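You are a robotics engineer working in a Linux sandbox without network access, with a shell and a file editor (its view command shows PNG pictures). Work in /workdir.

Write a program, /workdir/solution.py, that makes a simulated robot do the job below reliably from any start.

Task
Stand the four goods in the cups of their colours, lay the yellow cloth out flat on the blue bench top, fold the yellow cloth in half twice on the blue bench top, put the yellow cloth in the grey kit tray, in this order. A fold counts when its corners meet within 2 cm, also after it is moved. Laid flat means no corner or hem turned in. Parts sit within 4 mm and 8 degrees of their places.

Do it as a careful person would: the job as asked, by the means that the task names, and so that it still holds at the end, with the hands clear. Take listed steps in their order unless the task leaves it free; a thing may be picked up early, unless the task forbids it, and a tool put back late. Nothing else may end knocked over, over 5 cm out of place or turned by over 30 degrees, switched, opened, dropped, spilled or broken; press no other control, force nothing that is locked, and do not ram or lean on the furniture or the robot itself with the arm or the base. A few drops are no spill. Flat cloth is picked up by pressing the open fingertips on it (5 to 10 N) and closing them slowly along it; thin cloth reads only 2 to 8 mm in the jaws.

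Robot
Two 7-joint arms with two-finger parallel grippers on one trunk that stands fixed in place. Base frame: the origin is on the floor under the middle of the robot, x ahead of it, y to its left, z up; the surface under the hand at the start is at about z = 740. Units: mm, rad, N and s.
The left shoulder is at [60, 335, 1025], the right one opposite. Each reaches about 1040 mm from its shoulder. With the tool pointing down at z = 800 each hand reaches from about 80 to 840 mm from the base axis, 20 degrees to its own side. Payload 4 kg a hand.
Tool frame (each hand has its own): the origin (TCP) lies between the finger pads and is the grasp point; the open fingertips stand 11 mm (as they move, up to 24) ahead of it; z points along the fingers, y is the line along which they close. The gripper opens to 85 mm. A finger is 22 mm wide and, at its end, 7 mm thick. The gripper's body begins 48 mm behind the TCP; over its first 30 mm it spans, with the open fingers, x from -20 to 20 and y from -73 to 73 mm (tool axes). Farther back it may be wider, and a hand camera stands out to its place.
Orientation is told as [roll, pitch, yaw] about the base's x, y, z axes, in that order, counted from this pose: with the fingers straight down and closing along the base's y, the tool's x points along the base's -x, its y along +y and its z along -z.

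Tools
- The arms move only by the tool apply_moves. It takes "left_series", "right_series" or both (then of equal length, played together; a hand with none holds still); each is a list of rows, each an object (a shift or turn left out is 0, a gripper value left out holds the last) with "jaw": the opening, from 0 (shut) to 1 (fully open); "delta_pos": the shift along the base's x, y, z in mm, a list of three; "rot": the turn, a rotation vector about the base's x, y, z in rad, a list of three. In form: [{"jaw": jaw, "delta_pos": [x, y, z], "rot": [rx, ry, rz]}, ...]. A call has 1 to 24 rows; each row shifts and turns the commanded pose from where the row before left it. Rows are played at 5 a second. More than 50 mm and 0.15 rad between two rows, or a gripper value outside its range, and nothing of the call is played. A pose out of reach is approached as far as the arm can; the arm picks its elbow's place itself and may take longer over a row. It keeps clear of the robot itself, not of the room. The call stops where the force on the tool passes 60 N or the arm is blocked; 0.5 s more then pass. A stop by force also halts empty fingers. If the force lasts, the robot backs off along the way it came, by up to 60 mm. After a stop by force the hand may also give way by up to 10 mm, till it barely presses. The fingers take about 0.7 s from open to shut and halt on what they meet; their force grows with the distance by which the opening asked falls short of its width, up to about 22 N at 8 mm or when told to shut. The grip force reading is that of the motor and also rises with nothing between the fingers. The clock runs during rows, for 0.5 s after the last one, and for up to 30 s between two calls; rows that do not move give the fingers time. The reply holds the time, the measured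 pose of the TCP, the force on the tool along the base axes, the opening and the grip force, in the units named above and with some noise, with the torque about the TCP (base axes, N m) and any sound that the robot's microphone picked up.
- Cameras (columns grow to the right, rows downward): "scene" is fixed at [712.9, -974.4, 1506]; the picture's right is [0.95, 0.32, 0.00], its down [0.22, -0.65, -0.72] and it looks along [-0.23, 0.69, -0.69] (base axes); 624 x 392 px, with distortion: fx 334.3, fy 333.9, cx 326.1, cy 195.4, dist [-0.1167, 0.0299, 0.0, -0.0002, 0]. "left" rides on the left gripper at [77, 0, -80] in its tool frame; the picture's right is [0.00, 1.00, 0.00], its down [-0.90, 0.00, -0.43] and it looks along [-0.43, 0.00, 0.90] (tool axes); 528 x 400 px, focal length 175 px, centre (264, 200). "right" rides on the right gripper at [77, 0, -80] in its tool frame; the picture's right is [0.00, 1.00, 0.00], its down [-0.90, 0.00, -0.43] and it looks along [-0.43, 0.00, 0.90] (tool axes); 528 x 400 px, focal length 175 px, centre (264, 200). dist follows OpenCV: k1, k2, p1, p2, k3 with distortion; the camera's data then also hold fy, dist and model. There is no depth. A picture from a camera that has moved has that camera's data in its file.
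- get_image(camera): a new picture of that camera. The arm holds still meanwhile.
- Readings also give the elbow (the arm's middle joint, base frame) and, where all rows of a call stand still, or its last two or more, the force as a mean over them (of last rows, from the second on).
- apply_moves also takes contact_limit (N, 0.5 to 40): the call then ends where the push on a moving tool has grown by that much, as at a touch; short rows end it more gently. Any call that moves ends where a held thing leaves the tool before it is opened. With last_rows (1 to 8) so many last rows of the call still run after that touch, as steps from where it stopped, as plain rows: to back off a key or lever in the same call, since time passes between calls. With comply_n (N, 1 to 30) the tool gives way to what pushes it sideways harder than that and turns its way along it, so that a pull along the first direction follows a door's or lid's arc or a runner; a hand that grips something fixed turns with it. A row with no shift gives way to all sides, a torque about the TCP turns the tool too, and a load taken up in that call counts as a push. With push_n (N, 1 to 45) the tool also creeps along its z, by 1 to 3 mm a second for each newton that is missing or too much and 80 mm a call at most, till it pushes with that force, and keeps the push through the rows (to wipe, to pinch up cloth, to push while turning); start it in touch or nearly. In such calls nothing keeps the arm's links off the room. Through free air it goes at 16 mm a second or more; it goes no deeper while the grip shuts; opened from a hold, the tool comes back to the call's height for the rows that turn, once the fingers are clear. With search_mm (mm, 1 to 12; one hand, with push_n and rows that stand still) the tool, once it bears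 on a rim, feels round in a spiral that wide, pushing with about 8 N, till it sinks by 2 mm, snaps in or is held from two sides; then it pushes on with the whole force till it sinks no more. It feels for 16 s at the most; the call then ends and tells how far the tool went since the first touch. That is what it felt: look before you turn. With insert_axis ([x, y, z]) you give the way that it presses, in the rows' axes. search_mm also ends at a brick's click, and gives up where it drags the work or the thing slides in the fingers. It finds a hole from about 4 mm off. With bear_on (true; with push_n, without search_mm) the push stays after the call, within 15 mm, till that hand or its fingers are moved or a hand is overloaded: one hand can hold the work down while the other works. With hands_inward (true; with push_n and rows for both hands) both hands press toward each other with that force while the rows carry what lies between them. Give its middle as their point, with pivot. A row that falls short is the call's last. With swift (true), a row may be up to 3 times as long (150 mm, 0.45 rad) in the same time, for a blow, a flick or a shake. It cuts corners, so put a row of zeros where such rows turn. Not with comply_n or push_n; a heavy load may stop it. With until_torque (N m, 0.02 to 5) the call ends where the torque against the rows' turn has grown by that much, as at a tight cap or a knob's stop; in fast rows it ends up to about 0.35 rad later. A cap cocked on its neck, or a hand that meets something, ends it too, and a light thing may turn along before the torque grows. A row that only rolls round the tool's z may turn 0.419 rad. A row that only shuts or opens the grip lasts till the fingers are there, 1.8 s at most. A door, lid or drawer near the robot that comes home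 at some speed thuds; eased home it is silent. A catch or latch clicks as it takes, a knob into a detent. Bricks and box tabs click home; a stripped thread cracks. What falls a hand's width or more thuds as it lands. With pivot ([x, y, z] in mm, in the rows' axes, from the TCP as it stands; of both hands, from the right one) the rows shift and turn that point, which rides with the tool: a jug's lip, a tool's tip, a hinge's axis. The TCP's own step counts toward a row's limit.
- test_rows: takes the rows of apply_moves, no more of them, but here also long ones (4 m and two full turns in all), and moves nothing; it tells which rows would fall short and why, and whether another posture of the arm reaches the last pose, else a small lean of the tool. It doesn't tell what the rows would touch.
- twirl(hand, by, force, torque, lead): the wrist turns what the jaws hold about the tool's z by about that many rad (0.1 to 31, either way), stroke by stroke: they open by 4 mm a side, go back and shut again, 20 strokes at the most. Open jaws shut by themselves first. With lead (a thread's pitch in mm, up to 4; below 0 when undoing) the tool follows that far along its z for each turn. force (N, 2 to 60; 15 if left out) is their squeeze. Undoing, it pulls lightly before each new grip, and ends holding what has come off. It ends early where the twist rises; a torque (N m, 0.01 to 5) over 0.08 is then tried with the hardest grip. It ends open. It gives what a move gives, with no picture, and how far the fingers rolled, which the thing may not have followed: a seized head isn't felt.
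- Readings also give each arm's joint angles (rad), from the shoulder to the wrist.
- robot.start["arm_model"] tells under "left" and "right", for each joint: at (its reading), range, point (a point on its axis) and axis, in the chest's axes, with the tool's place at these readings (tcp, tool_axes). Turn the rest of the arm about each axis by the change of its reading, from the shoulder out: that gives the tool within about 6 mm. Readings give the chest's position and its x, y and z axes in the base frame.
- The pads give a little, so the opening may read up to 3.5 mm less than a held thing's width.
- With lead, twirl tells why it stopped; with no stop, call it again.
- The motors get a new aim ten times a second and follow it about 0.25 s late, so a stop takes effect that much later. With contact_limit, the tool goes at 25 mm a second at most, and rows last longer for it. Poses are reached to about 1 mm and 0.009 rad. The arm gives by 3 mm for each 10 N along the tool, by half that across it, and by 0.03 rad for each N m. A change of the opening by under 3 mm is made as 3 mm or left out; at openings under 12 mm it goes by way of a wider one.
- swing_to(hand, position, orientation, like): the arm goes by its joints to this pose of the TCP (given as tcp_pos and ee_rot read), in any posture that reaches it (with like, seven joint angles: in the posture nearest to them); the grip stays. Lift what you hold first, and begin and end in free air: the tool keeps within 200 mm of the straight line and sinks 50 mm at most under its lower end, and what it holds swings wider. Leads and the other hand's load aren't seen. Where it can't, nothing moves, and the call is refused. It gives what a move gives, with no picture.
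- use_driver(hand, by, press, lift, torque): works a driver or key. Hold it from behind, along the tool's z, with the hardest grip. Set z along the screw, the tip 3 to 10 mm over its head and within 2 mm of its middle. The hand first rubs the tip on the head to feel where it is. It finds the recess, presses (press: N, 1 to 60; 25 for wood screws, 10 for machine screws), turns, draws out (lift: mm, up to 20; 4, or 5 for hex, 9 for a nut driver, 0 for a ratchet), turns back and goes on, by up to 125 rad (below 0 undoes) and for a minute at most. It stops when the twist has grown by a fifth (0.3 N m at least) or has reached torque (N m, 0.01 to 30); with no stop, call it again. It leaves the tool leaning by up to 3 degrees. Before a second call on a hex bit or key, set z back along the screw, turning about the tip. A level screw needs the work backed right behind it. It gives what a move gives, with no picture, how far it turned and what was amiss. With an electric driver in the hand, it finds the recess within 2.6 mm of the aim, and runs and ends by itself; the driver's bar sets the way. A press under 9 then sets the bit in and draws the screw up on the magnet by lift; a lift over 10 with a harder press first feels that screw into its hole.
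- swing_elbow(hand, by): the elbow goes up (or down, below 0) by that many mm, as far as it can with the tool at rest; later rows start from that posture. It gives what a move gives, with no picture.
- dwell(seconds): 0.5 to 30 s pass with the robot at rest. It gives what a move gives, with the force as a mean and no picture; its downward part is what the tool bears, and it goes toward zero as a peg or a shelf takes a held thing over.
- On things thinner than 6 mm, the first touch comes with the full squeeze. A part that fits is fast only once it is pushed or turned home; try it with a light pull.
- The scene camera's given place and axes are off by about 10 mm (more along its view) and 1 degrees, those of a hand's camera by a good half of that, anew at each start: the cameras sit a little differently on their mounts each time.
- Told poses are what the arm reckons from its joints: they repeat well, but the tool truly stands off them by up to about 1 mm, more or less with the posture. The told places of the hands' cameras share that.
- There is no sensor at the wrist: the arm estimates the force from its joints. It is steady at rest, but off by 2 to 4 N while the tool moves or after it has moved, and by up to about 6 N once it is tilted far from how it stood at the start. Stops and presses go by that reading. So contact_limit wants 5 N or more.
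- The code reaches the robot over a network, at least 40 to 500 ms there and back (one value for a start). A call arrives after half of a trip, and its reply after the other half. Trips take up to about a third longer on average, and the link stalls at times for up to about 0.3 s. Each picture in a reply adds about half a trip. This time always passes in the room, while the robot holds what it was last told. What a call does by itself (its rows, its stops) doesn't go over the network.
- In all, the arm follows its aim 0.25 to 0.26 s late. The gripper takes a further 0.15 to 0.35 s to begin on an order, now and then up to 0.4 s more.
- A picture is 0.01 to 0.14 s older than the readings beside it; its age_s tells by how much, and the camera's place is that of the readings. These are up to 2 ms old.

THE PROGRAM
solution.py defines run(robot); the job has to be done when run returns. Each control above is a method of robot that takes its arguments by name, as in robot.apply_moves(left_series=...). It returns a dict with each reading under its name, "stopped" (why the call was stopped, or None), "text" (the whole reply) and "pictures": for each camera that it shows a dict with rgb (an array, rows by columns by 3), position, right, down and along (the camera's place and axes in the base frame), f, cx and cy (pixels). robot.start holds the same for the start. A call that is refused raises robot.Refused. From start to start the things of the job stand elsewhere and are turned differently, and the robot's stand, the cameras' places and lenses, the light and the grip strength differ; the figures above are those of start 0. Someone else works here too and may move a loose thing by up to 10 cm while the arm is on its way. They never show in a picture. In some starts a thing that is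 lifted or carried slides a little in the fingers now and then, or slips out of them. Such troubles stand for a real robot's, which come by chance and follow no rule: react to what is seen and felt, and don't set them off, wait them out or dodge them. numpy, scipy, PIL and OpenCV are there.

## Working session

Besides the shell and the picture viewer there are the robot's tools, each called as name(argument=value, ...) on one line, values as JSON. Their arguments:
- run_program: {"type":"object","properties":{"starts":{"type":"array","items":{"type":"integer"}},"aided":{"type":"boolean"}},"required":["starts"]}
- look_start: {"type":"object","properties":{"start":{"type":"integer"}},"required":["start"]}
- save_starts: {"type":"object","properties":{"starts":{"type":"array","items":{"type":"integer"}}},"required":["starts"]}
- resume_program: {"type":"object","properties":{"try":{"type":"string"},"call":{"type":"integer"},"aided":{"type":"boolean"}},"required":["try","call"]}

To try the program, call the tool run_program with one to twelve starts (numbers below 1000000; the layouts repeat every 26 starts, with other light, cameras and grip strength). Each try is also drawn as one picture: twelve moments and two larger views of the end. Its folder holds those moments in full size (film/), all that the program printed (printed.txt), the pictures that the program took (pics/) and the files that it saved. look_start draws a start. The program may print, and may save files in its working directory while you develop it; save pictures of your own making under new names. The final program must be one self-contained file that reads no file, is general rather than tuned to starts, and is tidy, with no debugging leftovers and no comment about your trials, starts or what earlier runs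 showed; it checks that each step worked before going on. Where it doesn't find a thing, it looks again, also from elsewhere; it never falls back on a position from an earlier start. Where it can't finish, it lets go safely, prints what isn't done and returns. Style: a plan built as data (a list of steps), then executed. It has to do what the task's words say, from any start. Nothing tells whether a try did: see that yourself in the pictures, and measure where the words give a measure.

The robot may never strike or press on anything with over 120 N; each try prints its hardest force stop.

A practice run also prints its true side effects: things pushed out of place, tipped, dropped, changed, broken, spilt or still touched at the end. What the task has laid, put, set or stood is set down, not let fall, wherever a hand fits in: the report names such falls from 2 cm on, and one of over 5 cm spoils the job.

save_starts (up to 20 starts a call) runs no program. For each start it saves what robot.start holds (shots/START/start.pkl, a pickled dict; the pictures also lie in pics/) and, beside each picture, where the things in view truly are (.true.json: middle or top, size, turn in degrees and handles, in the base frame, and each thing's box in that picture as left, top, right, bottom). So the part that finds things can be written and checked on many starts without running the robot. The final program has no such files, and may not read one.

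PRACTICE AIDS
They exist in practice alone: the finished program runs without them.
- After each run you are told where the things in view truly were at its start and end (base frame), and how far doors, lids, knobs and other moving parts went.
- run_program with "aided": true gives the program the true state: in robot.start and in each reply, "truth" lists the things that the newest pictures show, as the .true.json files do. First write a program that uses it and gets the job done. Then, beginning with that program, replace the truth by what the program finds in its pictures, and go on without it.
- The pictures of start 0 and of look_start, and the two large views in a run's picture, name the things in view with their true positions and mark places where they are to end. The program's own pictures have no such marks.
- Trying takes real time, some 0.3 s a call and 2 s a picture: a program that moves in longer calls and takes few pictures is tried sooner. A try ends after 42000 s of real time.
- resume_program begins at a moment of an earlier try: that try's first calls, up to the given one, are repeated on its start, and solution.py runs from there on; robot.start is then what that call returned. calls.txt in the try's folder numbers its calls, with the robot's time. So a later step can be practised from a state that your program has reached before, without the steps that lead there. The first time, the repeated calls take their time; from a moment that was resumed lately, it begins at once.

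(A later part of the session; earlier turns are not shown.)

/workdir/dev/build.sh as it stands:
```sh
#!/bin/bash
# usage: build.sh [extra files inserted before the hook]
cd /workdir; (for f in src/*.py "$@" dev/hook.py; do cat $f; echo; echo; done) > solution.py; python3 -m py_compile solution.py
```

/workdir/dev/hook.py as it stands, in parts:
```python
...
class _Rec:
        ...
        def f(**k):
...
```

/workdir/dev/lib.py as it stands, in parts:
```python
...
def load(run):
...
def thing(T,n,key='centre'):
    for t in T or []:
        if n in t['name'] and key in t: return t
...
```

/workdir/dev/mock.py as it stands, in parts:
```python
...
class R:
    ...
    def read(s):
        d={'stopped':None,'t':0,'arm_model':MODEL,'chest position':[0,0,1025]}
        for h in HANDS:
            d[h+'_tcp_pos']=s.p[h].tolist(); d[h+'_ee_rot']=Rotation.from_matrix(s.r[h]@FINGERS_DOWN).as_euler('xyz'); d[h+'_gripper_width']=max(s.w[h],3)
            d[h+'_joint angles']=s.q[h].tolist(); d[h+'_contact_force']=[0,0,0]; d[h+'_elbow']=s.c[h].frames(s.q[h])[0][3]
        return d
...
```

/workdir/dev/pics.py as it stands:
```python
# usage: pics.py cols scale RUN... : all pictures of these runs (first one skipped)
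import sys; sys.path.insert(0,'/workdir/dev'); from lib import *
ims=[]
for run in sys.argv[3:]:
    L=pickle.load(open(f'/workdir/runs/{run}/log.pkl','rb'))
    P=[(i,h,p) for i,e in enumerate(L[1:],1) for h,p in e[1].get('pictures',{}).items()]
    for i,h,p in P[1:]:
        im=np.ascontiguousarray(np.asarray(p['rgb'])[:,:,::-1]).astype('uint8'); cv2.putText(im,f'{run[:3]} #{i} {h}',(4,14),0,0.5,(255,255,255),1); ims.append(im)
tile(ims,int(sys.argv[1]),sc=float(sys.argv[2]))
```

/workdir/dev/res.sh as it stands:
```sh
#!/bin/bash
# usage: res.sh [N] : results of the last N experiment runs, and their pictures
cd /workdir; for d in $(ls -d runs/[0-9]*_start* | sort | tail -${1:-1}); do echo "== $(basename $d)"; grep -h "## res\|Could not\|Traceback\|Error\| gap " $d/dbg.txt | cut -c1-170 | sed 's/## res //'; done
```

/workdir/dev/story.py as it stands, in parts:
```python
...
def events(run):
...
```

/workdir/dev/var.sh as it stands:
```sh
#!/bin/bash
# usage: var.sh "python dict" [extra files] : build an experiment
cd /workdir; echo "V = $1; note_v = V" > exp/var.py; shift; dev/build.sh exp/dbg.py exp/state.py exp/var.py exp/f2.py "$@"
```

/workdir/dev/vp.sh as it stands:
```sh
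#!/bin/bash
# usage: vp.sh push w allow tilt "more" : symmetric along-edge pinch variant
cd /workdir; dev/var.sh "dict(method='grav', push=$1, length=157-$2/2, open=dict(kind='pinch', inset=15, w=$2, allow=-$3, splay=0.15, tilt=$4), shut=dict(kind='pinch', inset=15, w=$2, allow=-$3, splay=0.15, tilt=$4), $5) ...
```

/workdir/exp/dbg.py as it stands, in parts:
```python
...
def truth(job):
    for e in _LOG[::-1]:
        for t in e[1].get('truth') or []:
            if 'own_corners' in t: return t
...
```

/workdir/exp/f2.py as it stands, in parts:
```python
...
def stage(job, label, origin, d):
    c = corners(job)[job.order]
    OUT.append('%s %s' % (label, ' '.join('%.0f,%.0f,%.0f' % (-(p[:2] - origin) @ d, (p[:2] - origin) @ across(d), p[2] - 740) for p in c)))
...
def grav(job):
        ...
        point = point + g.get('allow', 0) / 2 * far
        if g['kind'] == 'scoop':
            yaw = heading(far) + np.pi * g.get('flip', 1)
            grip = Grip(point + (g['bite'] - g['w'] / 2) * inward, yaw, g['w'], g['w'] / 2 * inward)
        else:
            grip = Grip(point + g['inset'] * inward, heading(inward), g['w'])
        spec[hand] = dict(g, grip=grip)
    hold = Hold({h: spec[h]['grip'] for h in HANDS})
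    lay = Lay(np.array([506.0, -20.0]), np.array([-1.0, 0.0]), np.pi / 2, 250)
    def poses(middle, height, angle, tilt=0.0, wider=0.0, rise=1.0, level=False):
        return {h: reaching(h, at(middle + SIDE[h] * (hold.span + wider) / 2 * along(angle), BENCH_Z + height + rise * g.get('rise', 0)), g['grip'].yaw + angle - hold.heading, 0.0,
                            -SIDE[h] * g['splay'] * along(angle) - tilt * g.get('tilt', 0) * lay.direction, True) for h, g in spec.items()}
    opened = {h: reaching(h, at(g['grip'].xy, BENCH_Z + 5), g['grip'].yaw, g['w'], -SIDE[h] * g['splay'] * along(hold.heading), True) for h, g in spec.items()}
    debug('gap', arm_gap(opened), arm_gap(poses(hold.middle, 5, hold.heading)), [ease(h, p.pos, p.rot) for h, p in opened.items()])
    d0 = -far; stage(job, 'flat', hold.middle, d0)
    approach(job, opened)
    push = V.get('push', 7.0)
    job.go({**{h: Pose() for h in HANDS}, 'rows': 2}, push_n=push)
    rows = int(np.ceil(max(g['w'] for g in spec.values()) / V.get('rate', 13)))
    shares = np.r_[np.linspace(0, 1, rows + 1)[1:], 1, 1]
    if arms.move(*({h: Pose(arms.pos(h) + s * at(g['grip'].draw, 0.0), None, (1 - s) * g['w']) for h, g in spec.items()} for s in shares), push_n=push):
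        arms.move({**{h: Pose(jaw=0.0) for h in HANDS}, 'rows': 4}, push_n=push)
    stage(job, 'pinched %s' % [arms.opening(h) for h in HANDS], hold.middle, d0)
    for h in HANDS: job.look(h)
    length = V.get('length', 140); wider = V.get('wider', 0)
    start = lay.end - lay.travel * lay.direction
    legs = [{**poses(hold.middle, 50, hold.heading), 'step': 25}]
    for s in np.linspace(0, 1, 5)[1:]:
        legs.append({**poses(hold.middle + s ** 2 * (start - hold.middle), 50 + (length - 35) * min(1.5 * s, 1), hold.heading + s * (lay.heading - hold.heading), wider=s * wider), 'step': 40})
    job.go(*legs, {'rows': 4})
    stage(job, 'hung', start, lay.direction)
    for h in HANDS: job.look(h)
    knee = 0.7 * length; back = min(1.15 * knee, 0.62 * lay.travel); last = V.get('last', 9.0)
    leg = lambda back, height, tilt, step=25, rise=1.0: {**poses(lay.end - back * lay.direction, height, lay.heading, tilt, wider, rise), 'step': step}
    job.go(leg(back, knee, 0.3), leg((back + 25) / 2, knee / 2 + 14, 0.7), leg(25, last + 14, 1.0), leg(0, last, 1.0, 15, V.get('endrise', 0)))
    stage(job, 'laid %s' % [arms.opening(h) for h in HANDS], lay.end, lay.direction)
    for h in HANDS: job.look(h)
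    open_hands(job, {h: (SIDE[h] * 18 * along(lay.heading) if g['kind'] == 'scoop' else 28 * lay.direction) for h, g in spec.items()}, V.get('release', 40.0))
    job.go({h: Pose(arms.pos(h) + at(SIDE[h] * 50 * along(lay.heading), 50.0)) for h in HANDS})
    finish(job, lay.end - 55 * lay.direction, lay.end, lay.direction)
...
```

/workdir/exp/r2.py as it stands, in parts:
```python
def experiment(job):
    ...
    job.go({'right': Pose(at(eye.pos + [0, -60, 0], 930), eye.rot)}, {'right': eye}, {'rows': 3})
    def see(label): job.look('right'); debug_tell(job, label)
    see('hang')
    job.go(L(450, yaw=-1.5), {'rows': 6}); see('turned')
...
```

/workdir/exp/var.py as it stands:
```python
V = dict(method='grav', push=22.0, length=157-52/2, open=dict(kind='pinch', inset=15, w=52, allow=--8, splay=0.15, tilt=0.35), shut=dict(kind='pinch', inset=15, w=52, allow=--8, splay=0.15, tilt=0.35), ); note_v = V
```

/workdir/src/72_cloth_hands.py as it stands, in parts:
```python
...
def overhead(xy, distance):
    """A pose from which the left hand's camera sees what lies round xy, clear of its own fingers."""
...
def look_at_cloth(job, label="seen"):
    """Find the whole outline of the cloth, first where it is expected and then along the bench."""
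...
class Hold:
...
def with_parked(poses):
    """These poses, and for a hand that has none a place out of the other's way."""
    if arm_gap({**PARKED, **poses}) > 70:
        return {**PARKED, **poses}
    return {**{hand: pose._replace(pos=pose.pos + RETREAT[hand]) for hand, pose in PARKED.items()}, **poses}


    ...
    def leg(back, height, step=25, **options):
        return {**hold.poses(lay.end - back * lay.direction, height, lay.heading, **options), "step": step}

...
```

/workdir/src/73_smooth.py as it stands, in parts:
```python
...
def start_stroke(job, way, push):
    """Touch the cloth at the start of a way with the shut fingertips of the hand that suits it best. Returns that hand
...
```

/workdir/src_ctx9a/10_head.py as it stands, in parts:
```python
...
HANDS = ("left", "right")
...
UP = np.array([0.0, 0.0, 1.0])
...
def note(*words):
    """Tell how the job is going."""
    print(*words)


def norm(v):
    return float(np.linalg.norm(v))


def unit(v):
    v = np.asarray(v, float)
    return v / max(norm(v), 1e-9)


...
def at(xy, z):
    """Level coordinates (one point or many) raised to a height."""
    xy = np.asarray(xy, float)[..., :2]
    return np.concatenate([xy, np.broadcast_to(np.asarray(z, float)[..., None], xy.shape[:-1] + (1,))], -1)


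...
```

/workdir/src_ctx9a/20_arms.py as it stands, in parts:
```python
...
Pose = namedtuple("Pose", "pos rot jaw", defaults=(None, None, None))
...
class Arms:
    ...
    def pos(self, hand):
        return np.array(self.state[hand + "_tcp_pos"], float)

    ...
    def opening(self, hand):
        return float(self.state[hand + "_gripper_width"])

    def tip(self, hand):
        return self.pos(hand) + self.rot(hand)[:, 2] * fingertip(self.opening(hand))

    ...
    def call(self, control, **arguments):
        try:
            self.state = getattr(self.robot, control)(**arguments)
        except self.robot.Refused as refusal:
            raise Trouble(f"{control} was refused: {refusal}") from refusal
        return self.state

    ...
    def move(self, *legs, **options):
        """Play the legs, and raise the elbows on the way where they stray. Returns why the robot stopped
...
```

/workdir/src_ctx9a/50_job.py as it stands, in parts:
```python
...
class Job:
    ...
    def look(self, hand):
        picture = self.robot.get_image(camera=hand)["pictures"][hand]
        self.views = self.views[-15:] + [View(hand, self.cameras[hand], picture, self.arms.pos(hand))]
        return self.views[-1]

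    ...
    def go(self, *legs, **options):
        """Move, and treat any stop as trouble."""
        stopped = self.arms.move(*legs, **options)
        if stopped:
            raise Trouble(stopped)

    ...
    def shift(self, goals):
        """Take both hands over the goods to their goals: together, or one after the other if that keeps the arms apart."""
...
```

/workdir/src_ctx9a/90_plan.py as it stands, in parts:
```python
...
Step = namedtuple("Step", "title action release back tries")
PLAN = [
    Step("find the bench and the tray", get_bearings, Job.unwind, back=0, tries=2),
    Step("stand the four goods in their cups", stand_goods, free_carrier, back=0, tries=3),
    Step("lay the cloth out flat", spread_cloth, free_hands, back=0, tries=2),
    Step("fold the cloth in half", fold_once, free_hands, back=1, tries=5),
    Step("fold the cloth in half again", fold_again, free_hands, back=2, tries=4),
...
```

View /workdir/view/a.png

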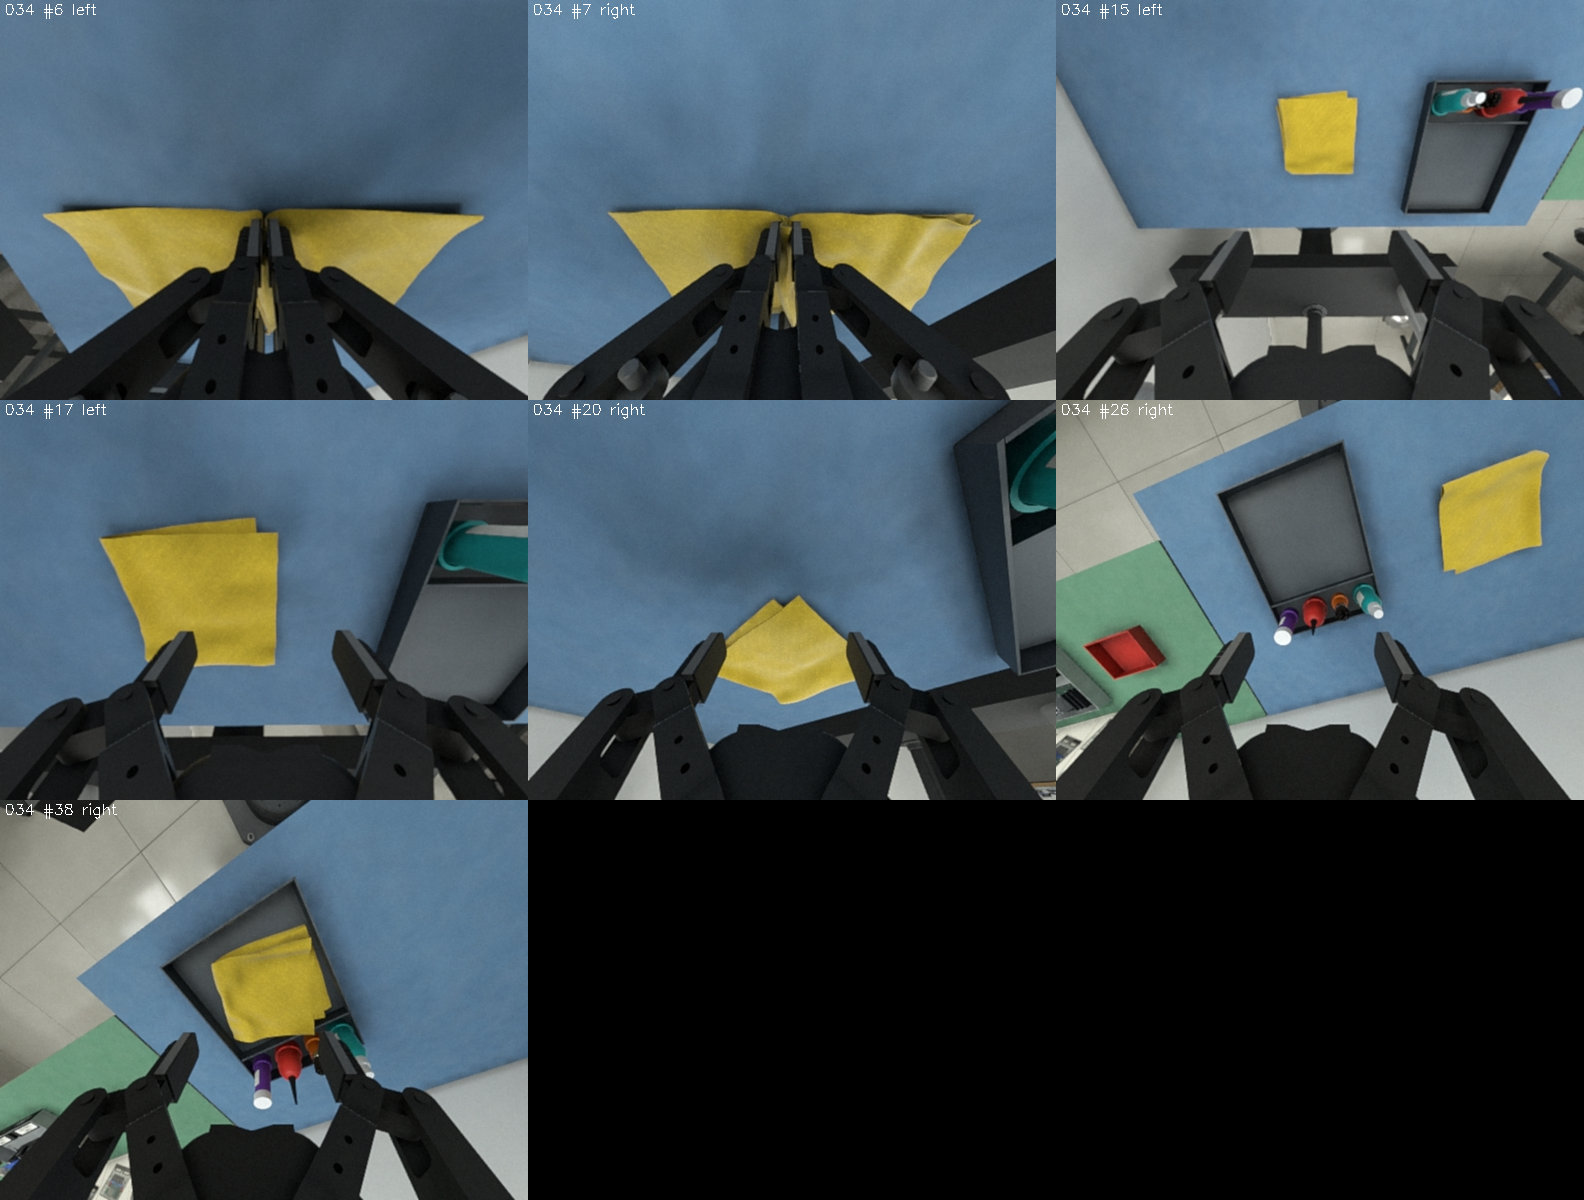

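```bash
cd /workdir
for r in 030 031 033 034; do grep -B1 -m1 push_n runs/${r}_start72/dbg.txt | cut -c1-170; done; tail -4 runs/030_start72/calls.txt; python - <<'E'
import pickle
L=pickle.load(open('/workdir/runs/030_start72/log.pkl','rb'))
for i in (4,5,6): print(L[i][1]['text'][:900].replace('\n',' | ')); print()
E
```

```text
4 t353.0 mv6  l[492, 98, 766] w58.4 F[-1, 0, 0] e177 r[539, -29, 766] w58.4 F[0, 1, 1] e-124 
5 t354.9 mv2 {'push_n': 22.0} l[493, 96, 763] w52.0 F[-2, 0, 18] e176 r[541, -28, 762] w60.1 F[-3, -2, 14] e-123 
4 t352.9 mv6  l[491, 98, 770] w38.4 F[1, 0, 1] e177 r[540, -29, 769] w38.4 F[0, 0, 0] e-126 
5 t354.9 mv2 {'push_n': 22.0} l[493, 96, 764] w42.4 F[-1, 0, 13] e175 r[542, -26, 767] w29.6 F[-1, -3, 14] e-122 
4 t352.9 mv6  l[495, 99, 766] w52.4 F[1, 0, 1] e177 r[544, -28, 766] w52.4 F[0, 0, 1] e-124 
5 t354.7 mv2 {'push_n': 22.0} l[497, 96, 764] w46.4 F[-2, 0, 11] e175 r[545, -26, 764] w54.0 F[-2, -3, 15] e-121 
4 t353.1 mv6  l[494, 98, 765] w58.4 F[-1, -1, 0] e176 r[543, -27, 766] w58.4 F[0, 0, 0] e-123 
5 t358.1 mv8 {'push_n': 20.0} l[496, 94, 767] w3.6 F[-4, -2, 21] e173 r[545, -24, 768] w7.5 F[-2, -1, 19] e-121 
176 377.8 s apply_moves
177 379.1 s apply_moves
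178 383.3 s apply_moves
179 383.5 s get_image
t: 353.0 | left_tcp_pos: [491.5, 97.8, 766.2] | left_ee_rot: [0.0, -0.15, -1.206] | left_contact_force: [-0.6, 0.1, 0.5] | left_torque: [0.18, -0.09, 0.0] | left_gripper_width: 58.4 | left_gripper_force: 0.2 | left_joint angles: [0.583, 0.747, 0.237, 1.829, -0.543, 0.536, -1.888] | left_elbow: [301.8, 177.0, 1333.2] | right_tcp_pos: [539.2, -29.1, 765.8] | right_ee_rot: [0.002, -0.15, 1.937] | right_contact_force: [0.4, 0.9, 0.8] | right_torque: [-0.21, -0.02, -0.09] | right_gripper_width: 58.4 | right_gripper_force: 0.1 | right_joint angles: [0.674, 0.918, 0.356, 1.433, -0.564, 0.894, -1.283] | right_elbow: [326.1, -124.8, 1279.0] | left joints allow a turn about the tool's z of: [6.283, -1.571] | right joints allow a turn about the tool's z of: [2.094, -5.411] | chest position: [-0.0, -0.0, 1024.6] | chest axes: [[1.0, 0.0, 0.0], [0.0, 1.0, 0.0], [0.0, 0.0, 1.0]]

t: 354.9 | left_tcp_pos: [492.6, 95.9, 763.2] | left_ee_rot: [0.0, -0.154, -1.208] | left_contact_force: [-1.9, 0.5, 18.1] | left_mean force: [-0.85, 1.77, 12.12] | left_torque: [0.21, 0.2, -0.06] | left_gripper_width: 52.0 | left_gripper_force: 6.6 | left_joint angles: [0.578, 0.756, 0.232, 1.824, -0.548, 0.532, -1.881] | left_elbow: [305.9, 176.0, 1330.2] | right_tcp_pos: [541.2, -27.7, 762.5] | right_ee_rot: [0.0, -0.147, 1.937] | right_contact_force: [-3.2, -2.5, 14.3] | right_mean force: [-2.74, -2.12, 11.62] | right_torque: [-0.27, 0.01, -0.11] | right_gripper_width: 60.1 | right_gripper_force: 4.1 | right_joint angles: [0.674, 0.927, 0.356, 1.424, -0.564, 0.892, -1.286] | right_elbow: [328.0, -123.0, 1276.1] | left joints allow a turn about the tool's z of: [6.283, -1.571] | right joints allow a turn about the tool's z of: [2.094, -5.411] | chest position: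 [-0.5, -0.1, 1024.6] | chest axes: [[1.0, 0.0, 0.0006], [0.0, 1.0, 0

t: 364.0 | left_tcp_pos: [493.3, 93.0, 766.8] | left_ee_rot: [-0.002, -0.16, -1.212] | left_contact_force: [-3.4, -0.3, 22.2] | left_mean force: [-3.57, -0.42, 22.56] | left_torque: [0.17, 0.07, -0.3] | left_gripper_width: 4.4 | left_gripper_force: 9.9 | left_joint angles: [0.579, 0.75, 0.23, 1.819, -0.55, 0.539, -1.88] | left_elbow: [304.1, 176.9, 1331.1] | right_tcp_pos: [542.8, -24.5, 767.6] | right_ee_rot: [-0.012, -0.156, 1.938] | right_contact_force: [-3.4, -0.8, 21.5] | right_mean force: [-3.56, -0.91, 22.6] | right_torque: [-0.16, -0.55, -0.19] | right_gripper_width: 4.4 | right_gripper_force: 30.1 | right_joint angles: [0.672, 0.916, 0.351, 1.426, -0.567, 0.885, -1.285] | right_elbow: [325.8, -126.1, 1279.0] | left joints allow a turn about the tool's z of: [6.283, -1.571] | right joints allow a turn about the tool's z of: [2.094, -5.411] | chest position: [-0.8, -0.1, 1024.9] | chest axes: [[1.0, 0.0, 0.0008], [0.0, 1.0,
```

```bash
cd /workdir && cat > exp/r5.py <<'E'
_EXTRA = dict(cloth_place=np.array([520.0, 40.0]), missed_folds=0, crease=None, load=None)
def corners(job): return np.array(truth(job)['own_corners'])
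def iron(job):
    look_at_cloth(job)
    c = corners(job); k = int(np.argmax(c[:, 2])); xy = c[k, :2]; inward = unit(job.cloth.middle - xy)
    job.shift(with_parked({'left': overhead(xy, 150)})); job.look('left')
    out = []
    for depth, push, rows, slide in ((8, 25.0, 3, 0), (8, 25.0, 24, 0), (20, 25.0, 3, 0), (45, 4.0, 3, 50)):
        hand, poses = start_stroke(job, [xy + depth * inward, xy + (depth - 10) * inward], push)
        if rows > 3:
            job.go({hand: Pose(), 'rows': 3}, push_n=push, bear_on=True); job.arms.call('dwell', seconds=20)
        if slide: job.go({hand: Pose(job.arms.pos(hand) + 2 * UP)}, {hand: Pose(job.arms.pos(hand) + 2 * UP - at(slide * inward, 0)), 'step': 8})
        a = corners(job)[k]
        job.go({hand: Pose(job.arms.pos(hand) + 40 * UP)}, {'rows': 5})
        note('res', depth, push, rows, 'pressed', a, 'free', corners(job)[k], corners(job)[0])
    job.shift(with_parked({'left': overhead(xy, 150)})); job.look('left')
PLAN[:] = [Step('iron', iron, free_hands, 0, 1)]
E
dev/build.sh exp/dbg.py exp/state.py exp/r5.py
```

```text
(no output)
```

resume_program(try="027_start72", call=159, aided=true)

```text
start 72: the program ran to its end; ended at 406 s after 25 calls; force stops 0; side effects: none; picture: runs/035_start72/film.png
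truly, at the start (base frame, mm): teal spray bottle middle [552.0, -98.0, 794.0], turned 58.0 degrees; orange keyboard brush middle [649.0, -198.0, 779.0], turned 40.0 degrees; red air blower middle [716.0, -110.0, 796.0], turned -22.0 degrees; purple swab tube middle [446.0, -132.0, 786.0], turned 47.0 degrees; yellow cloth middle [496.0, 139.0, 764.0], its own corners [[451.0, 137.0, 741.0], [500.0, 55.0, 741.0], [439.0, 90.0, 762.0], [564.0, 252.0, 742.0]], 21% lying open; blue bench top top [605.0, -55.0, 740.0], turned -90.0 degrees; grey kit tray top [479.0, -345.0, 744.0], turned -90.0 degrees; grey kit tray middle [515.0, -345.0, 755.0], turned -90.0 degrees
truly, at the end (base frame, mm): teal spray bottle middle [622.0, -265.0, 798.0], turned 38.0 degrees; orange keyboard brush middle [622.0, -317.0, 783.0], turned 28.0 degrees; red air blower middle [622.0, -370.0, 800.0], turned 117.0 degrees; purple swab tube middle [622.0, -426.0, 790.0], turned 10.0 degrees; yellow cloth middle [484.0, -1.0, 742.0], its own corners [[359.0, -122.0, 741.0], [657.0, -17.0, 741.0], [660.0, -19.0, 744.0], [363.0, -123.0, 748.0]], 51% lying open; blue bench top top [605.0, -55.0, 740.0], turned -90.0 degrees; grey kit tray top [479.0, -345.0, 744.0], turned -90.0 degrees; grey kit tray middle [515.0, -345.0, 755.0], turned -90.0 degrees; red scrap tray middle [585.0, -820.0, 754.0], turned -90.0 degrees
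```

```bash
cd /workdir && dev/res.sh; python dev/pics.py 2 1.4 035_start72
```

```text
== 035_start72
8 25.00 3 pressed [396. -90. 741.] free [396. -88. 748.] [393. -88. 741.]
8 25.00 24 pressed [396. -90. 741.] free [396. -88. 748.] [394. -88. 741.]
20 25.00 3 pressed [396. -90. 744.] free [396. -89. 748.] [394. -88. 741.]
45 4.00 3 pressed [ 362. -123.  750.] free [ 363. -123.  748.] [ 359. -122.  741.]
```

View /workdir/view/a.png

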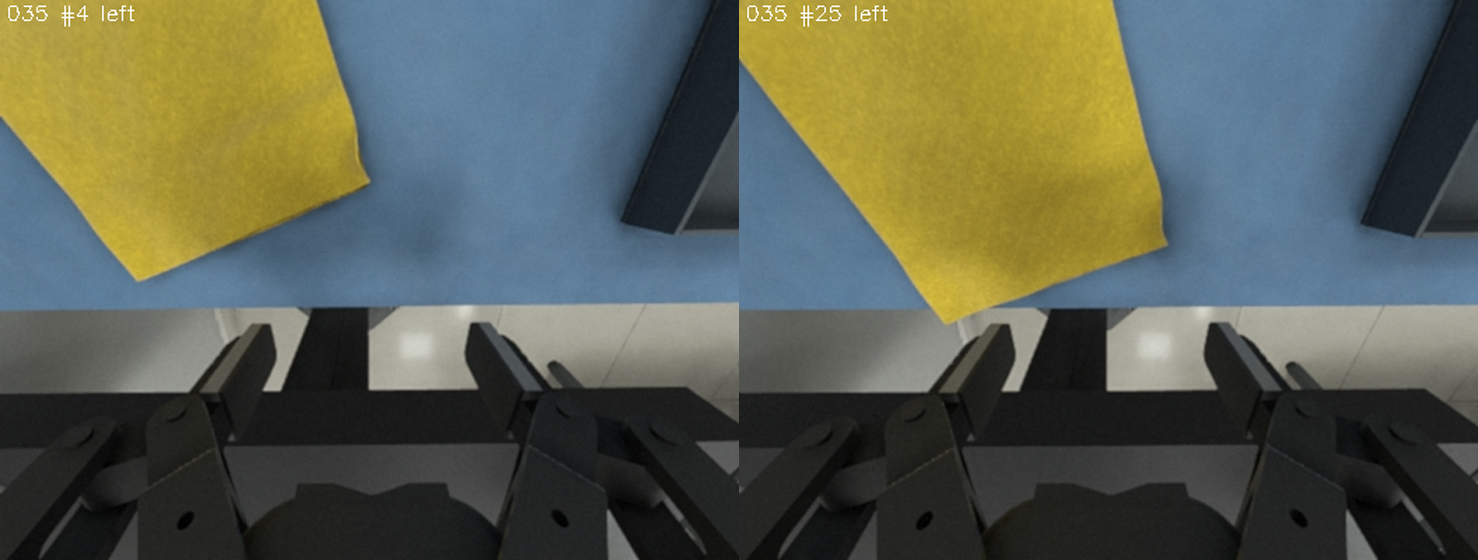

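```bash
cd /workdir
cat > dev/t_hang.py <<'E'
import sys,re,glob; sys.path.insert(0,'/workdir/dev'); from lib import *
from story import events
C=lambda e:np.array(thing(e[1].get('truth'),'cloth','own_corners')['own_corners'])
for which in (1,2):
  for d in sorted(glob.glob(f'/workdir/runs/{sys.argv[1]}_start*'))[:int(sys.argv[2])]:
    run=os.path.basename(d); E=events(run); L=pickle.load(open(d+'/log.pkl','rb'))
    for i,e in enumerate(E):
        if e['label']!='folded' or 'grips' not in e or (e['o'].spread<0.4)!=(which==2): continue
        ks=[k for k in range(E[i-1]['v'].i,e['v'].i) if 'left_tcp_pos' in L[k][1] and L[k][1]['left_gripper_width']<12]
        k=max(ks,key=lambda k:L[k][1]['left_tcp_pos'][2]+k*0.01); r=L[k][1]; mid=(np.array(r['left_tcp_pos'])+r['right_tcp_pos'])/2
        c=C(L[k]); o=np.argsort(-(c[:,:2]@e['d']))
        print(run[9:],which,'tips z%.0f'%(mid[2]-764),' '.join('%4.0f,z%-3.0f(%2.0f)->%3.0f'%((c[j,:2]-mid[:2])@e['d'],c[j,2]-740,E[i-1]['c'][j,2]-740,(e['c'][j,:2]-e['c'][:,:2].mean(0))@-e['d']) for j in o))
E
python dev/t_hang.py 027 7
```

```text
64 1 tips z149    2,z5  ( 1)-> -5  -11,z6  ( 4)->  1  -12,z8  ( 1)-> -4  -21,z4  ( 3)->  8
64 1 tips z149   27,z24 ( 1)->-21    8,z7  ( 1)->  6  -11,z3  ( 5)->  7  -15,z9  ( 7)->  8
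65 1 tips z148    7,z8  ( 5)->  5  -17,z7  ( 1)->  8  -18,z28 ( 1)->-20  -26,z9  ( 7)->  7
66 1 tips z148    9,z7  ( 3)-> -1  -16,z9  ( 6)->  1  -16,z7  ( 1)-> -3  -19,z3  ( 1)->  3
66 1 tips z147    9,z11 (10)->  6    3,z1  ( 1)-> -7  -13,z1  ( 7)-> -5  -29,z11 ( 7)->  6
67 1 tips z148   20,z5  ( 5)-> -9   10,z5  ( 1)->  7    1,z7  ( 7)->  0   -5,z7  ( 5)->  2
67 1 tips z149    5,z4  ( 1)-> -6  -11,z10 ( 4)-> -5  -16,z15 ( 8)->  1  -29,z8  ( 4)->  9
69 1 tips z149   25,z16 (14)->  6    4,z9  ( 1)->  6   -2,z5  ( 5)-> -7   -9,z9  ( 1)-> -5
70 1 tips z149   12,z6  ( 1)-> -5    4,z2  ( 4)->  3  -11,z7  (10)-> -2  -16,z4  ( 1)->  5
64 2 tips z125   19,z1  ( 7)-> -2   16,z5  ( 6)-> -8   12,z2  ( 1)->  2  -24,z9  ( 6)->  8
64 2 tips z133   24,z6  ( 7)-> -1   23,z1  ( 2)->  4    2,z15 ( 6)->  1  -13,z21 (14)-> -3
65 2 tips z125   16,z6  (18)-> -3   15,z5  (13)->  6  -15,z5  ( 1)->  3  -27,z21 ( 2)-> -6
66 2 tips z122   59,z5  ( 6)->-10   23,z1  ( 7)->-14    8,z1  ( 1)-> 28  -22,z7  (10)-> -4
66 2 tips z123   10,z4  (12)-> -5    9,z1  ( 1)->  6    0,z2  ( 1)->  7  -37,z18 (12)-> -9
67 2 tips z132   19,z3  ( 4)->  4   13,z3  ( 2)-> 10    6,z12 ( 1)-> -3  -17,z16 ( 9)->-10
67 2 tips z134   39,z1  ( 4)-> 19   26,z14 (11)->-12  -11,z18 (11)-> -5  -12,z13 (20)-> -2
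69 2 tips z125   24,z15 ( 5)->-12   23,z3  ( 1)-> 14   -6,z9  ( 1)->  6  -17,z23 (11)-> -8
70 2 tips z134   30,z1  ( 1)->  9   29,z10 (13)-> -9    8,z1  ( 1)-> 10  -17,z28 ( 4)->-11
```

```bash
cd /workdir && cat > dev/t_hang2.py <<'E'
import sys,re,glob; sys.path.insert(0,'/workdir/dev'); from lib import *
from story import events
def C(e):
    t=thing(e[1].get('truth'),'cloth','own_corners'); return np.array(t['own_corners']) if t else None
for d in sorted(glob.glob(f'/workdir/runs/{sys.argv[1]}_start*')):
    run=os.path.basename(d); E=events(run); L=pickle.load(open(d+'/log.pkl','rb'))
    for i,e in enumerate(E):
        if e['kind'] not in ('edge','turn') or e['o'].spread<0.75: continue
        ks=[k for k in range(E[i-1]['v'].i,e['v'].i) if 'left_tcp_pos' in L[k][1] and L[k][1]['left_gripper_width']<12 and L[k][0]=='apply_moves']
        ks=[k for k in ks if norm(L[k][2]['left_series'][-1]['delta_pos'])<1e-6 and 'push_n' not in L[k][2]]
        if not ks: continue
        k=ks[0]; r=L[k][1]; mid=(np.array(r['left_tcp_pos'])+r['right_tcp_pos'])/2
        c=C(L[k]); o=np.argsort(c[:,2])[:2]
        print(run[9:],e['kind'],'z%.0f'%(mid[2]-764),' '.join('%4.0f,z%-3.0f'%((c[j,:2]-mid[:2])@e['d'],c[j,2]-740) for j in o),'-> %.0f'%(100*e['o'].spread),end=' | ' if i%2 else '\n')
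E
python dev/t_hang2.py 027
```

```text
64 edge z306  -41,z48    38,z69  -> 83 | 64 edge z303  -35,z40   -36,z44  -> 96
64 turn z243   -7,z4     17,z6   -> 79 | 64 edge z305  -30,z13     1,z45  -> 95
64 edge z307    3,z37   -28,z39  -> 95 | 65 edge z302  -46,z41   -10,z90  -> 90
66 edge z306  -30,z37   -17,z82  -> 81 | 66 edge z305  -23,z34   -16,z41  -> 90 | 66 edge z305   17,z55   -46,z63  -> 76
66 turn z242  -24,z4     -7,z23  -> 76
66 edge z303  -34,z43   -36,z57  -> 95 | 67 edge z306  -35,z39   -46,z67  -> 94
67 edge z303  -61,z45   -66,z81  -> 93 | 68 edge z306  -31,z31     4,z37  -> 96 | 68 turn z241   -5,z2    -14,z6   -> 79
68 edge z307   -8,z37   -38,z102 -> 78
68 edge z306   -3,z35   -39,z74  -> 79
68 edge z305   24,z71   -14,z87  -> 76
69 edge z305  -20,z41    -5,z79  -> 89 | 69 turn z238    9,z1     -1,z9   -> 78
69 edge z303  -45,z41   -35,z58  -> 92 | 70 edge z306  -11,z45   -61,z78  -> 87
70 turn z243  -30,z11    -9,z21  -> 76
70 edge z307  -20,z33   -17,z46  -> 92 | 70 edge z307  -32,z36    -7,z45  -> 91 | 71 edge z305  -51,z45   -14,z72  -> 82 | 71 edge z305  -19,z8     24,z85  -> 86
71 edge z302  -38,z48   -32,z71  -> 91
72 edge z305  -23,z34   -53,z59  -> 96
72 edge z308  -31,z21   -20,z75  -> 76
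72 edge z304  -67,z41   -33,z47  -> 95
73 edge z306  -44,z42    33,z63  -> 81 | 73 edge z302  -12,z49     5,z72  -> 95
73 edge z305  -13,z36    29,z38  -> 92 | 74 edge z306  -40,z40   -32,z46  -> 94
74 edge z306  -38,z40  -110,z89  -> 81
74 edge z305  -18,z34   -46,z75  -> 93 | 75 edge z305    9,z17    15,z51  -> 98
75 edge z307    1,z48   -11,z60  -> 84 | 
```

```bash
cd /workdir && python - <<'E'
p='exp/f2.py'; s=open(p).read()
s=s.replace("50 + (length - 35) * min(1.5 * s, 1)","50 + (length - 35 + V.get('clear', 0)) * min(1.5 * s, 1)")
s=s.replace("    job.go(leg(back, knee, 0.3)","""    job.go(leg(lay.travel, length + V.get('over', 15), 0.0), {'rows': 2}); stage(job, 'low', start, lay.direction)
    for b, h in V.get('land', []):
        job.go(leg(lay.travel - b, length - h, 0.0, V.get('speed', 25))); stage(job, 'land', start + b * lay.direction, lay.direction)
    job.go(leg(back, knee, 0.3)""")
s=s.replace("np.pi / 2, 250)","np.pi / 2, V.get('travel', 250))")
s=s.replace("    job.go({**{h: Pose() for h in HANDS}, 'rows': 2}, push_n=push)\n","    if V.get('prepress', 1): job.go({**{h: Pose() for h in HANDS}, 'rows': 2}, push_n=push)\n")
open(p,'w').write(s)
E
dev/vp.sh 14.0 58 0 0 "clear=45, over=25, land=[(40,-10),(80,5)]"
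```

```text
(no output)
```

resume_program(try="027_start72", call=159, aided=true)

```text
start 72: the program ran to its end; ended at 388 s after 23 calls; force stops 0; side effects: none; picture: runs/036_start72/film.png
truly, at the start (base frame, mm): teal spray bottle middle [552.0, -98.0, 794.0], turned 58.0 degrees; orange keyboard brush middle [649.0, -198.0, 779.0], turned 40.0 degrees; red air blower middle [716.0, -110.0, 796.0], turned -22.0 degrees; purple swab tube middle [446.0, -132.0, 786.0], turned 47.0 degrees; yellow cloth middle [496.0, 139.0, 764.0], its own corners [[451.0, 137.0, 741.0], [500.0, 55.0, 741.0], [439.0, 90.0, 762.0], [564.0, 252.0, 742.0]], 21% lying open; blue bench top top [605.0, -55.0, 740.0], turned -90.0 degrees; grey kit tray top [479.0, -345.0, 744.0], turned -90.0 degrees; grey kit tray middle [515.0, -345.0, 755.0], turned -90.0 degrees
truly, at the end (base frame, mm): teal spray bottle middle [622.0, -265.0, 798.0], turned 38.0 degrees; orange keyboard brush middle [622.0, -317.0, 783.0], turned 28.0 degrees; red air blower middle [622.0, -370.0, 800.0], turned 117.0 degrees; purple swab tube middle [622.0, -426.0, 790.0], turned 10.0 degrees; yellow cloth middle [554.0, -17.0, 746.0], its own corners [[643.0, -70.0, 741.0], [645.0, -76.0, 742.0], [630.0, -100.0, 743.0], [613.0, -98.0, 744.0]], 26% lying open; blue bench top top [605.0, -55.0, 740.0], turned -90.0 degrees; grey kit tray top [479.0, -345.0, 744.0], turned -90.0 degrees; grey kit tray middle [515.0, -345.0, 755.0], turned -90.0 degrees; red scrap tray middle [585.0, -820.0, 754.0], turned -90.0 degrees
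```

```bash
cd /workdir && dev/res.sh; python - <<'E'
import pickle,cv2,numpy as np
L=pickle.load(open('/workdir/runs/036_start72/log.pkl','rb'))
P=[(i,h,p) for i,e in enumerate(L[1:],1) for h,p in e[1].get('pictures',{}).items()]
ims=[cv2.resize(np.asarray(p['rgb'])[:,:,::-1][y:y+150,x:x+200],None,fx=4,fy=4,interpolation=cv2.INTER_CUBIC) for (i,h,p),(x,y) in zip([P[4],P[6]],[(164,90),(100,160)])]
cv2.imwrite('/workdir/view/a.png',np.hstack(ims))
E
```

```text
== 036_start72
    gap 33.02 34.44 [102.7309037031896, 36.07893981313312]
flat -155,73,8 -157,71,1 159,81,4 156,76,1
pinched [4.0, 3.6] -123,78,9 -127,76,1 133,80,4 133,77,1
hung -21,77,66 -10,59,41 22,81,55 2,68,45
low -14,77,36 0,60,12 24,85,26 13,68,16
land -13,75,14 12,61,3 18,84,7 16,67,1
land -12,73,1 38,60,1 46,84,2 48,65,1
laid [3.6, 3.6] 111,83,4 141,58,1 133,83,5 144,65,2
free 107,78,4 137,50,1 124,80,3 139,56,2
ERR 41
```

View /workdir/view/a.png

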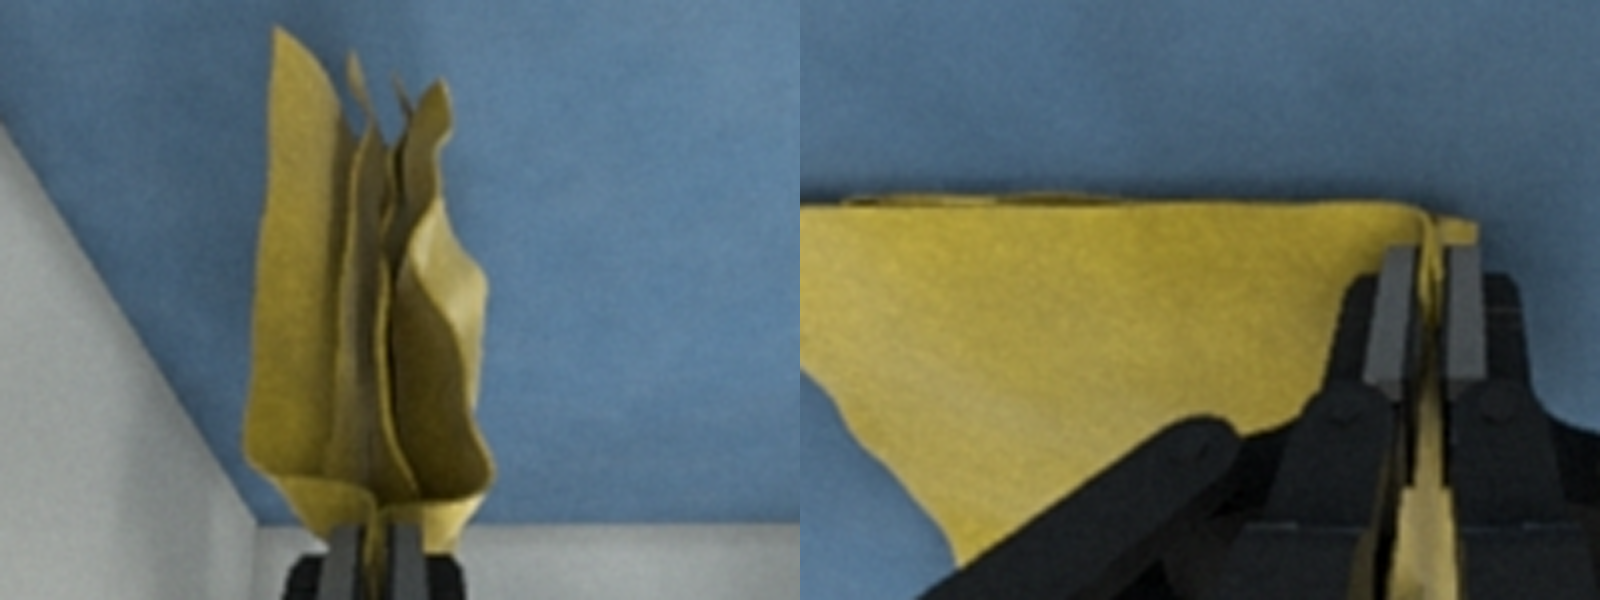

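```bash
cd /workdir
cat > dev/pleats.py <<'E'
import sys,pickle,cv2,numpy as np
rows=[]
for run in sys.argv[1:]:
    L=pickle.load(open(f'/workdir/runs/{run}_start72/log.pkl','rb'))
    P=[(i,h,p) for i,e in enumerate(L[1:],1) for h,p in e[1].get('pictures',{}).items() if h=='right'][:3]
    ims=[]
    for i,h,p in P:
        im=np.asarray(p['rgb'])[185:255,224:304,::-1].astype('float32'); im=(255*(im/255)**0.7).astype('uint8')
        im=cv2.resize(im,None,fx=4,fy=4,interpolation=cv2.INTER_CUBIC); cv2.putText(im,f'{run} #{i}',(4,14),0,0.5,(255,255,255),1); ims.append(im)
    rows.append(np.vstack(ims))
cv2.imwrite('/workdir/view/a.png',np.hstack(rows))
E
python dev/pleats.py 030 031 032 033 036
```

```text
(no output)
```

View /workdir/view/a.png

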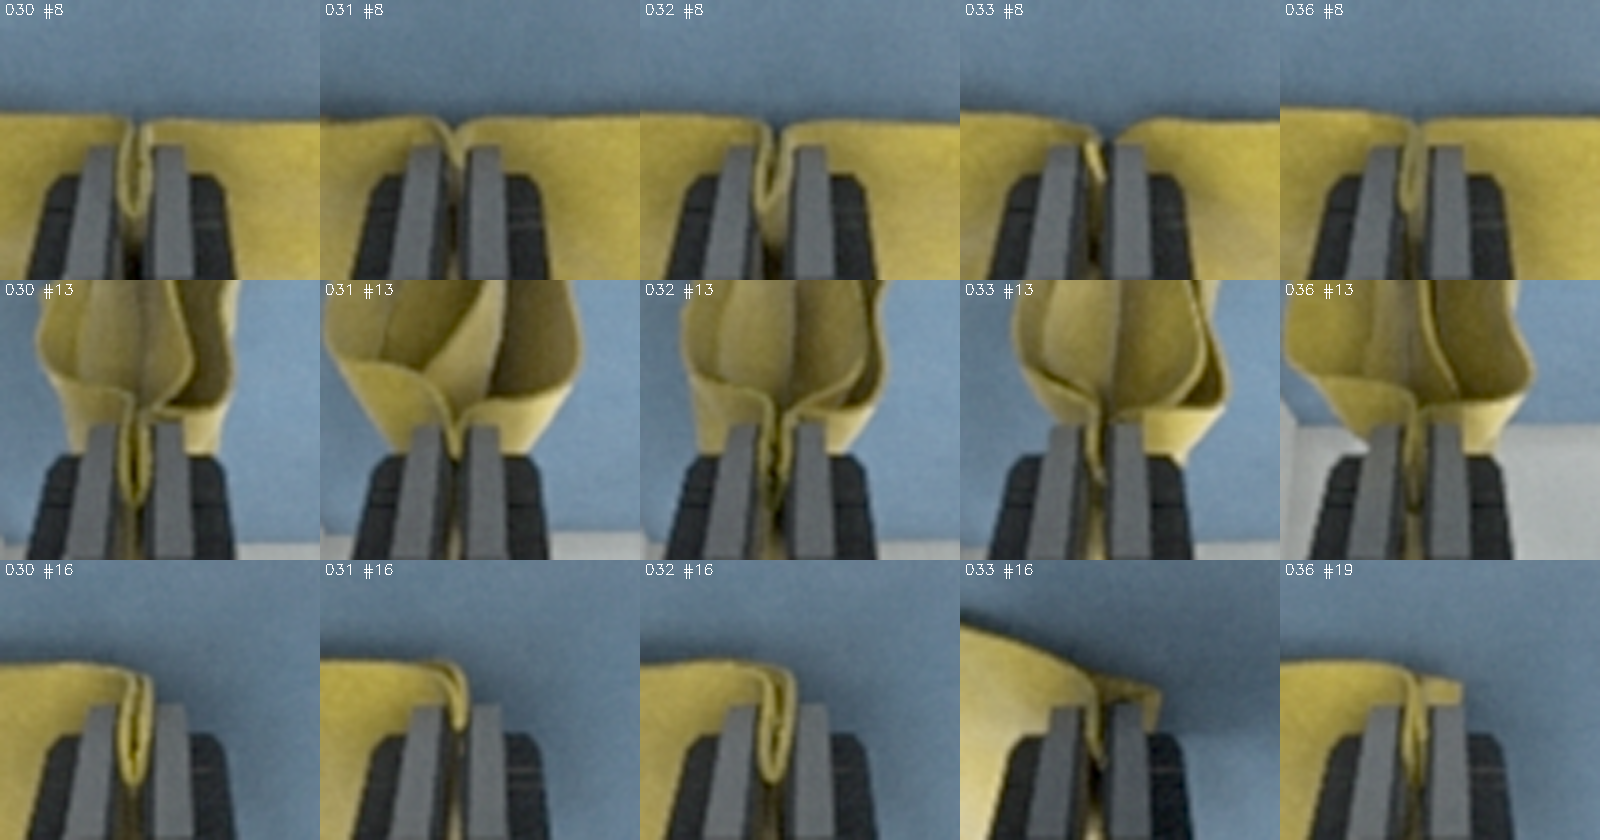

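```bash
cd /workdir && python - <<'E'
p='exp/f2.py'; s=open(p).read()
old=s[s.index("    rows = int(np.ceil(max(g['w']"):s.index("    stage(job, 'pinched")]
new='''    gap = V.get('gap', 0.0)
    rows = int(np.ceil((max(g['w'] for g in spec.values()) - gap) / V.get('rate', 13)))
    shares = np.r_[np.linspace(0, 1, rows + 1)[V.get('prepress', 1):], 1, 1]
    if arms.move(*({h: Pose(arms.pos(h) + s * at(g['grip'].draw, 0.0), None, gap + (1 - s) * (g['w'] - gap)) for h, g in spec.items()} for s in shares), push_n=push) and not gap:
        arms.move({**{h: Pose(jaw=0.0) for h in HANDS}, 'rows': 4}, push_n=push)
    if gap:
        stage(job, 'arch %s %s' % ([arms.opening(h) for h in HANDS], [round(arms.tip(h)[2]) for h in HANDS]), hold.middle, d0); job.look('right')
        job.go({h: Pose(arms.pos(h) + V['up'] * UP) for h in HANDS}, {})
        stage(job, 'up %s %s' % ([arms.opening(h) for h in HANDS], [round(arms.tip(h)[2]) for h in HANDS]), hold.middle, d0); job.look('right')
        job.go(*({h: Pose(jaw=s * gap) for h in HANDS} for s in (0.66, 0.33, 0, 0)))
'''
s=s.replace(old,new)
s=s.replace("""    for h in HANDS: job.look(h)
    knee""","""    for h in HANDS: job.look(h)
    if V.get('dwell'):
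        arms.call('dwell', seconds=V['dwell']); stage(job, 'later', start, lay.direction)
    knee""")
s=s.replace("    for h in HANDS: job.look(h)\n","    job.look('right')\n")
open(p,'w').write(s)
p='dev/pleats.py'; s=open(p).read()
s=s.replace("if h=='right'][:3]","if h=='right'][:5]").replace("rows.append(np.vstack(ims))","rows.append(np.hstack(ims+[ims[0]*0]*(5-len(ims))))").replace("np.hstack(rows)","np.vstack(rows)")
open(p,'w').write(s)
E
dev/vp.sh 14.0 78 0 0 "clear=45, over=30, gap=30, up=7, dwell=5, prepress=0"
```

```text
(no output)
```

resume_program(try="027_start72", call=159, aided=true)

```text
start 72: the program ran to its end; ended at 388 s after 22 calls; force stops 0; side effects: none; picture: runs/037_start72/film.png
truly, at the start (base frame, mm): teal spray bottle middle [552.0, -98.0, 794.0], turned 58.0 degrees; orange keyboard brush middle [649.0, -198.0, 779.0], turned 40.0 degrees; red air blower middle [716.0, -110.0, 796.0], turned -22.0 degrees; purple swab tube middle [446.0, -132.0, 786.0], turned 47.0 degrees; yellow cloth middle [496.0, 139.0, 764.0], its own corners [[451.0, 137.0, 741.0], [500.0, 55.0, 741.0], [439.0, 90.0, 762.0], [564.0, 252.0, 742.0]], 21% lying open; blue bench top top [605.0, -55.0, 740.0], turned -90.0 degrees; grey kit tray top [479.0, -345.0, 744.0], turned -90.0 degrees; grey kit tray middle [515.0, -345.0, 755.0], turned -90.0 degrees
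truly, at the end (base frame, mm): teal spray bottle middle [622.0, -265.0, 798.0], turned 38.0 degrees; orange keyboard brush middle [622.0, -317.0, 783.0], turned 28.0 degrees; red air blower middle [622.0, -370.0, 800.0], turned 117.0 degrees; purple swab tube middle [622.0, -426.0, 790.0], turned 10.0 degrees; yellow cloth middle [543.0, -22.0, 746.0], its own corners [[617.0, -77.0, 742.0], [624.0, -99.0, 741.0], [622.0, -114.0, 741.0], [611.0, -81.0, 741.0]], 28% lying open; blue bench top top [605.0, -55.0, 740.0], turned -90.0 degrees; grey kit tray top [479.0, -345.0, 744.0], turned -90.0 degrees; grey kit tray middle [515.0, -345.0, 755.0], turned -90.0 degrees; red scrap tray middle [585.0, -820.0, 754.0], turned -90.0 degrees
```

```bash
cd /workdir && dev/res.sh; python dev/pleats.py 037
```

```text
== 037_start72
    gap 31.30 34.44 [100.54529815375837, 33.67411291083663]
flat -155,73,8 -157,71,1 159,81,4 156,76,1
arch [29.2, 31.2] [743, 744] -130,74,9 -132,73,1 137,81,4 136,76,1
up [28.3, 30.0] [743, 744] -130,74,9 -132,73,1 136,80,4 134,76,1
pinched [8.5, 7.2] -116,77,9 -118,76,1 122,83,4 120,79,1
hung -32,63,67 -18,62,58 -4,79,63 -8,76,58
later -31,63,67 -17,63,58 -3,80,63 -7,76,58
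low -16,68,31 -3,65,22 7,82,27 4,77,22
laid [3.6, 7.2] 110,63,1 116,59,2 126,85,2 125,78,1
free 105,61,1 111,57,2 116,94,1 118,79,1
ERR 37
```

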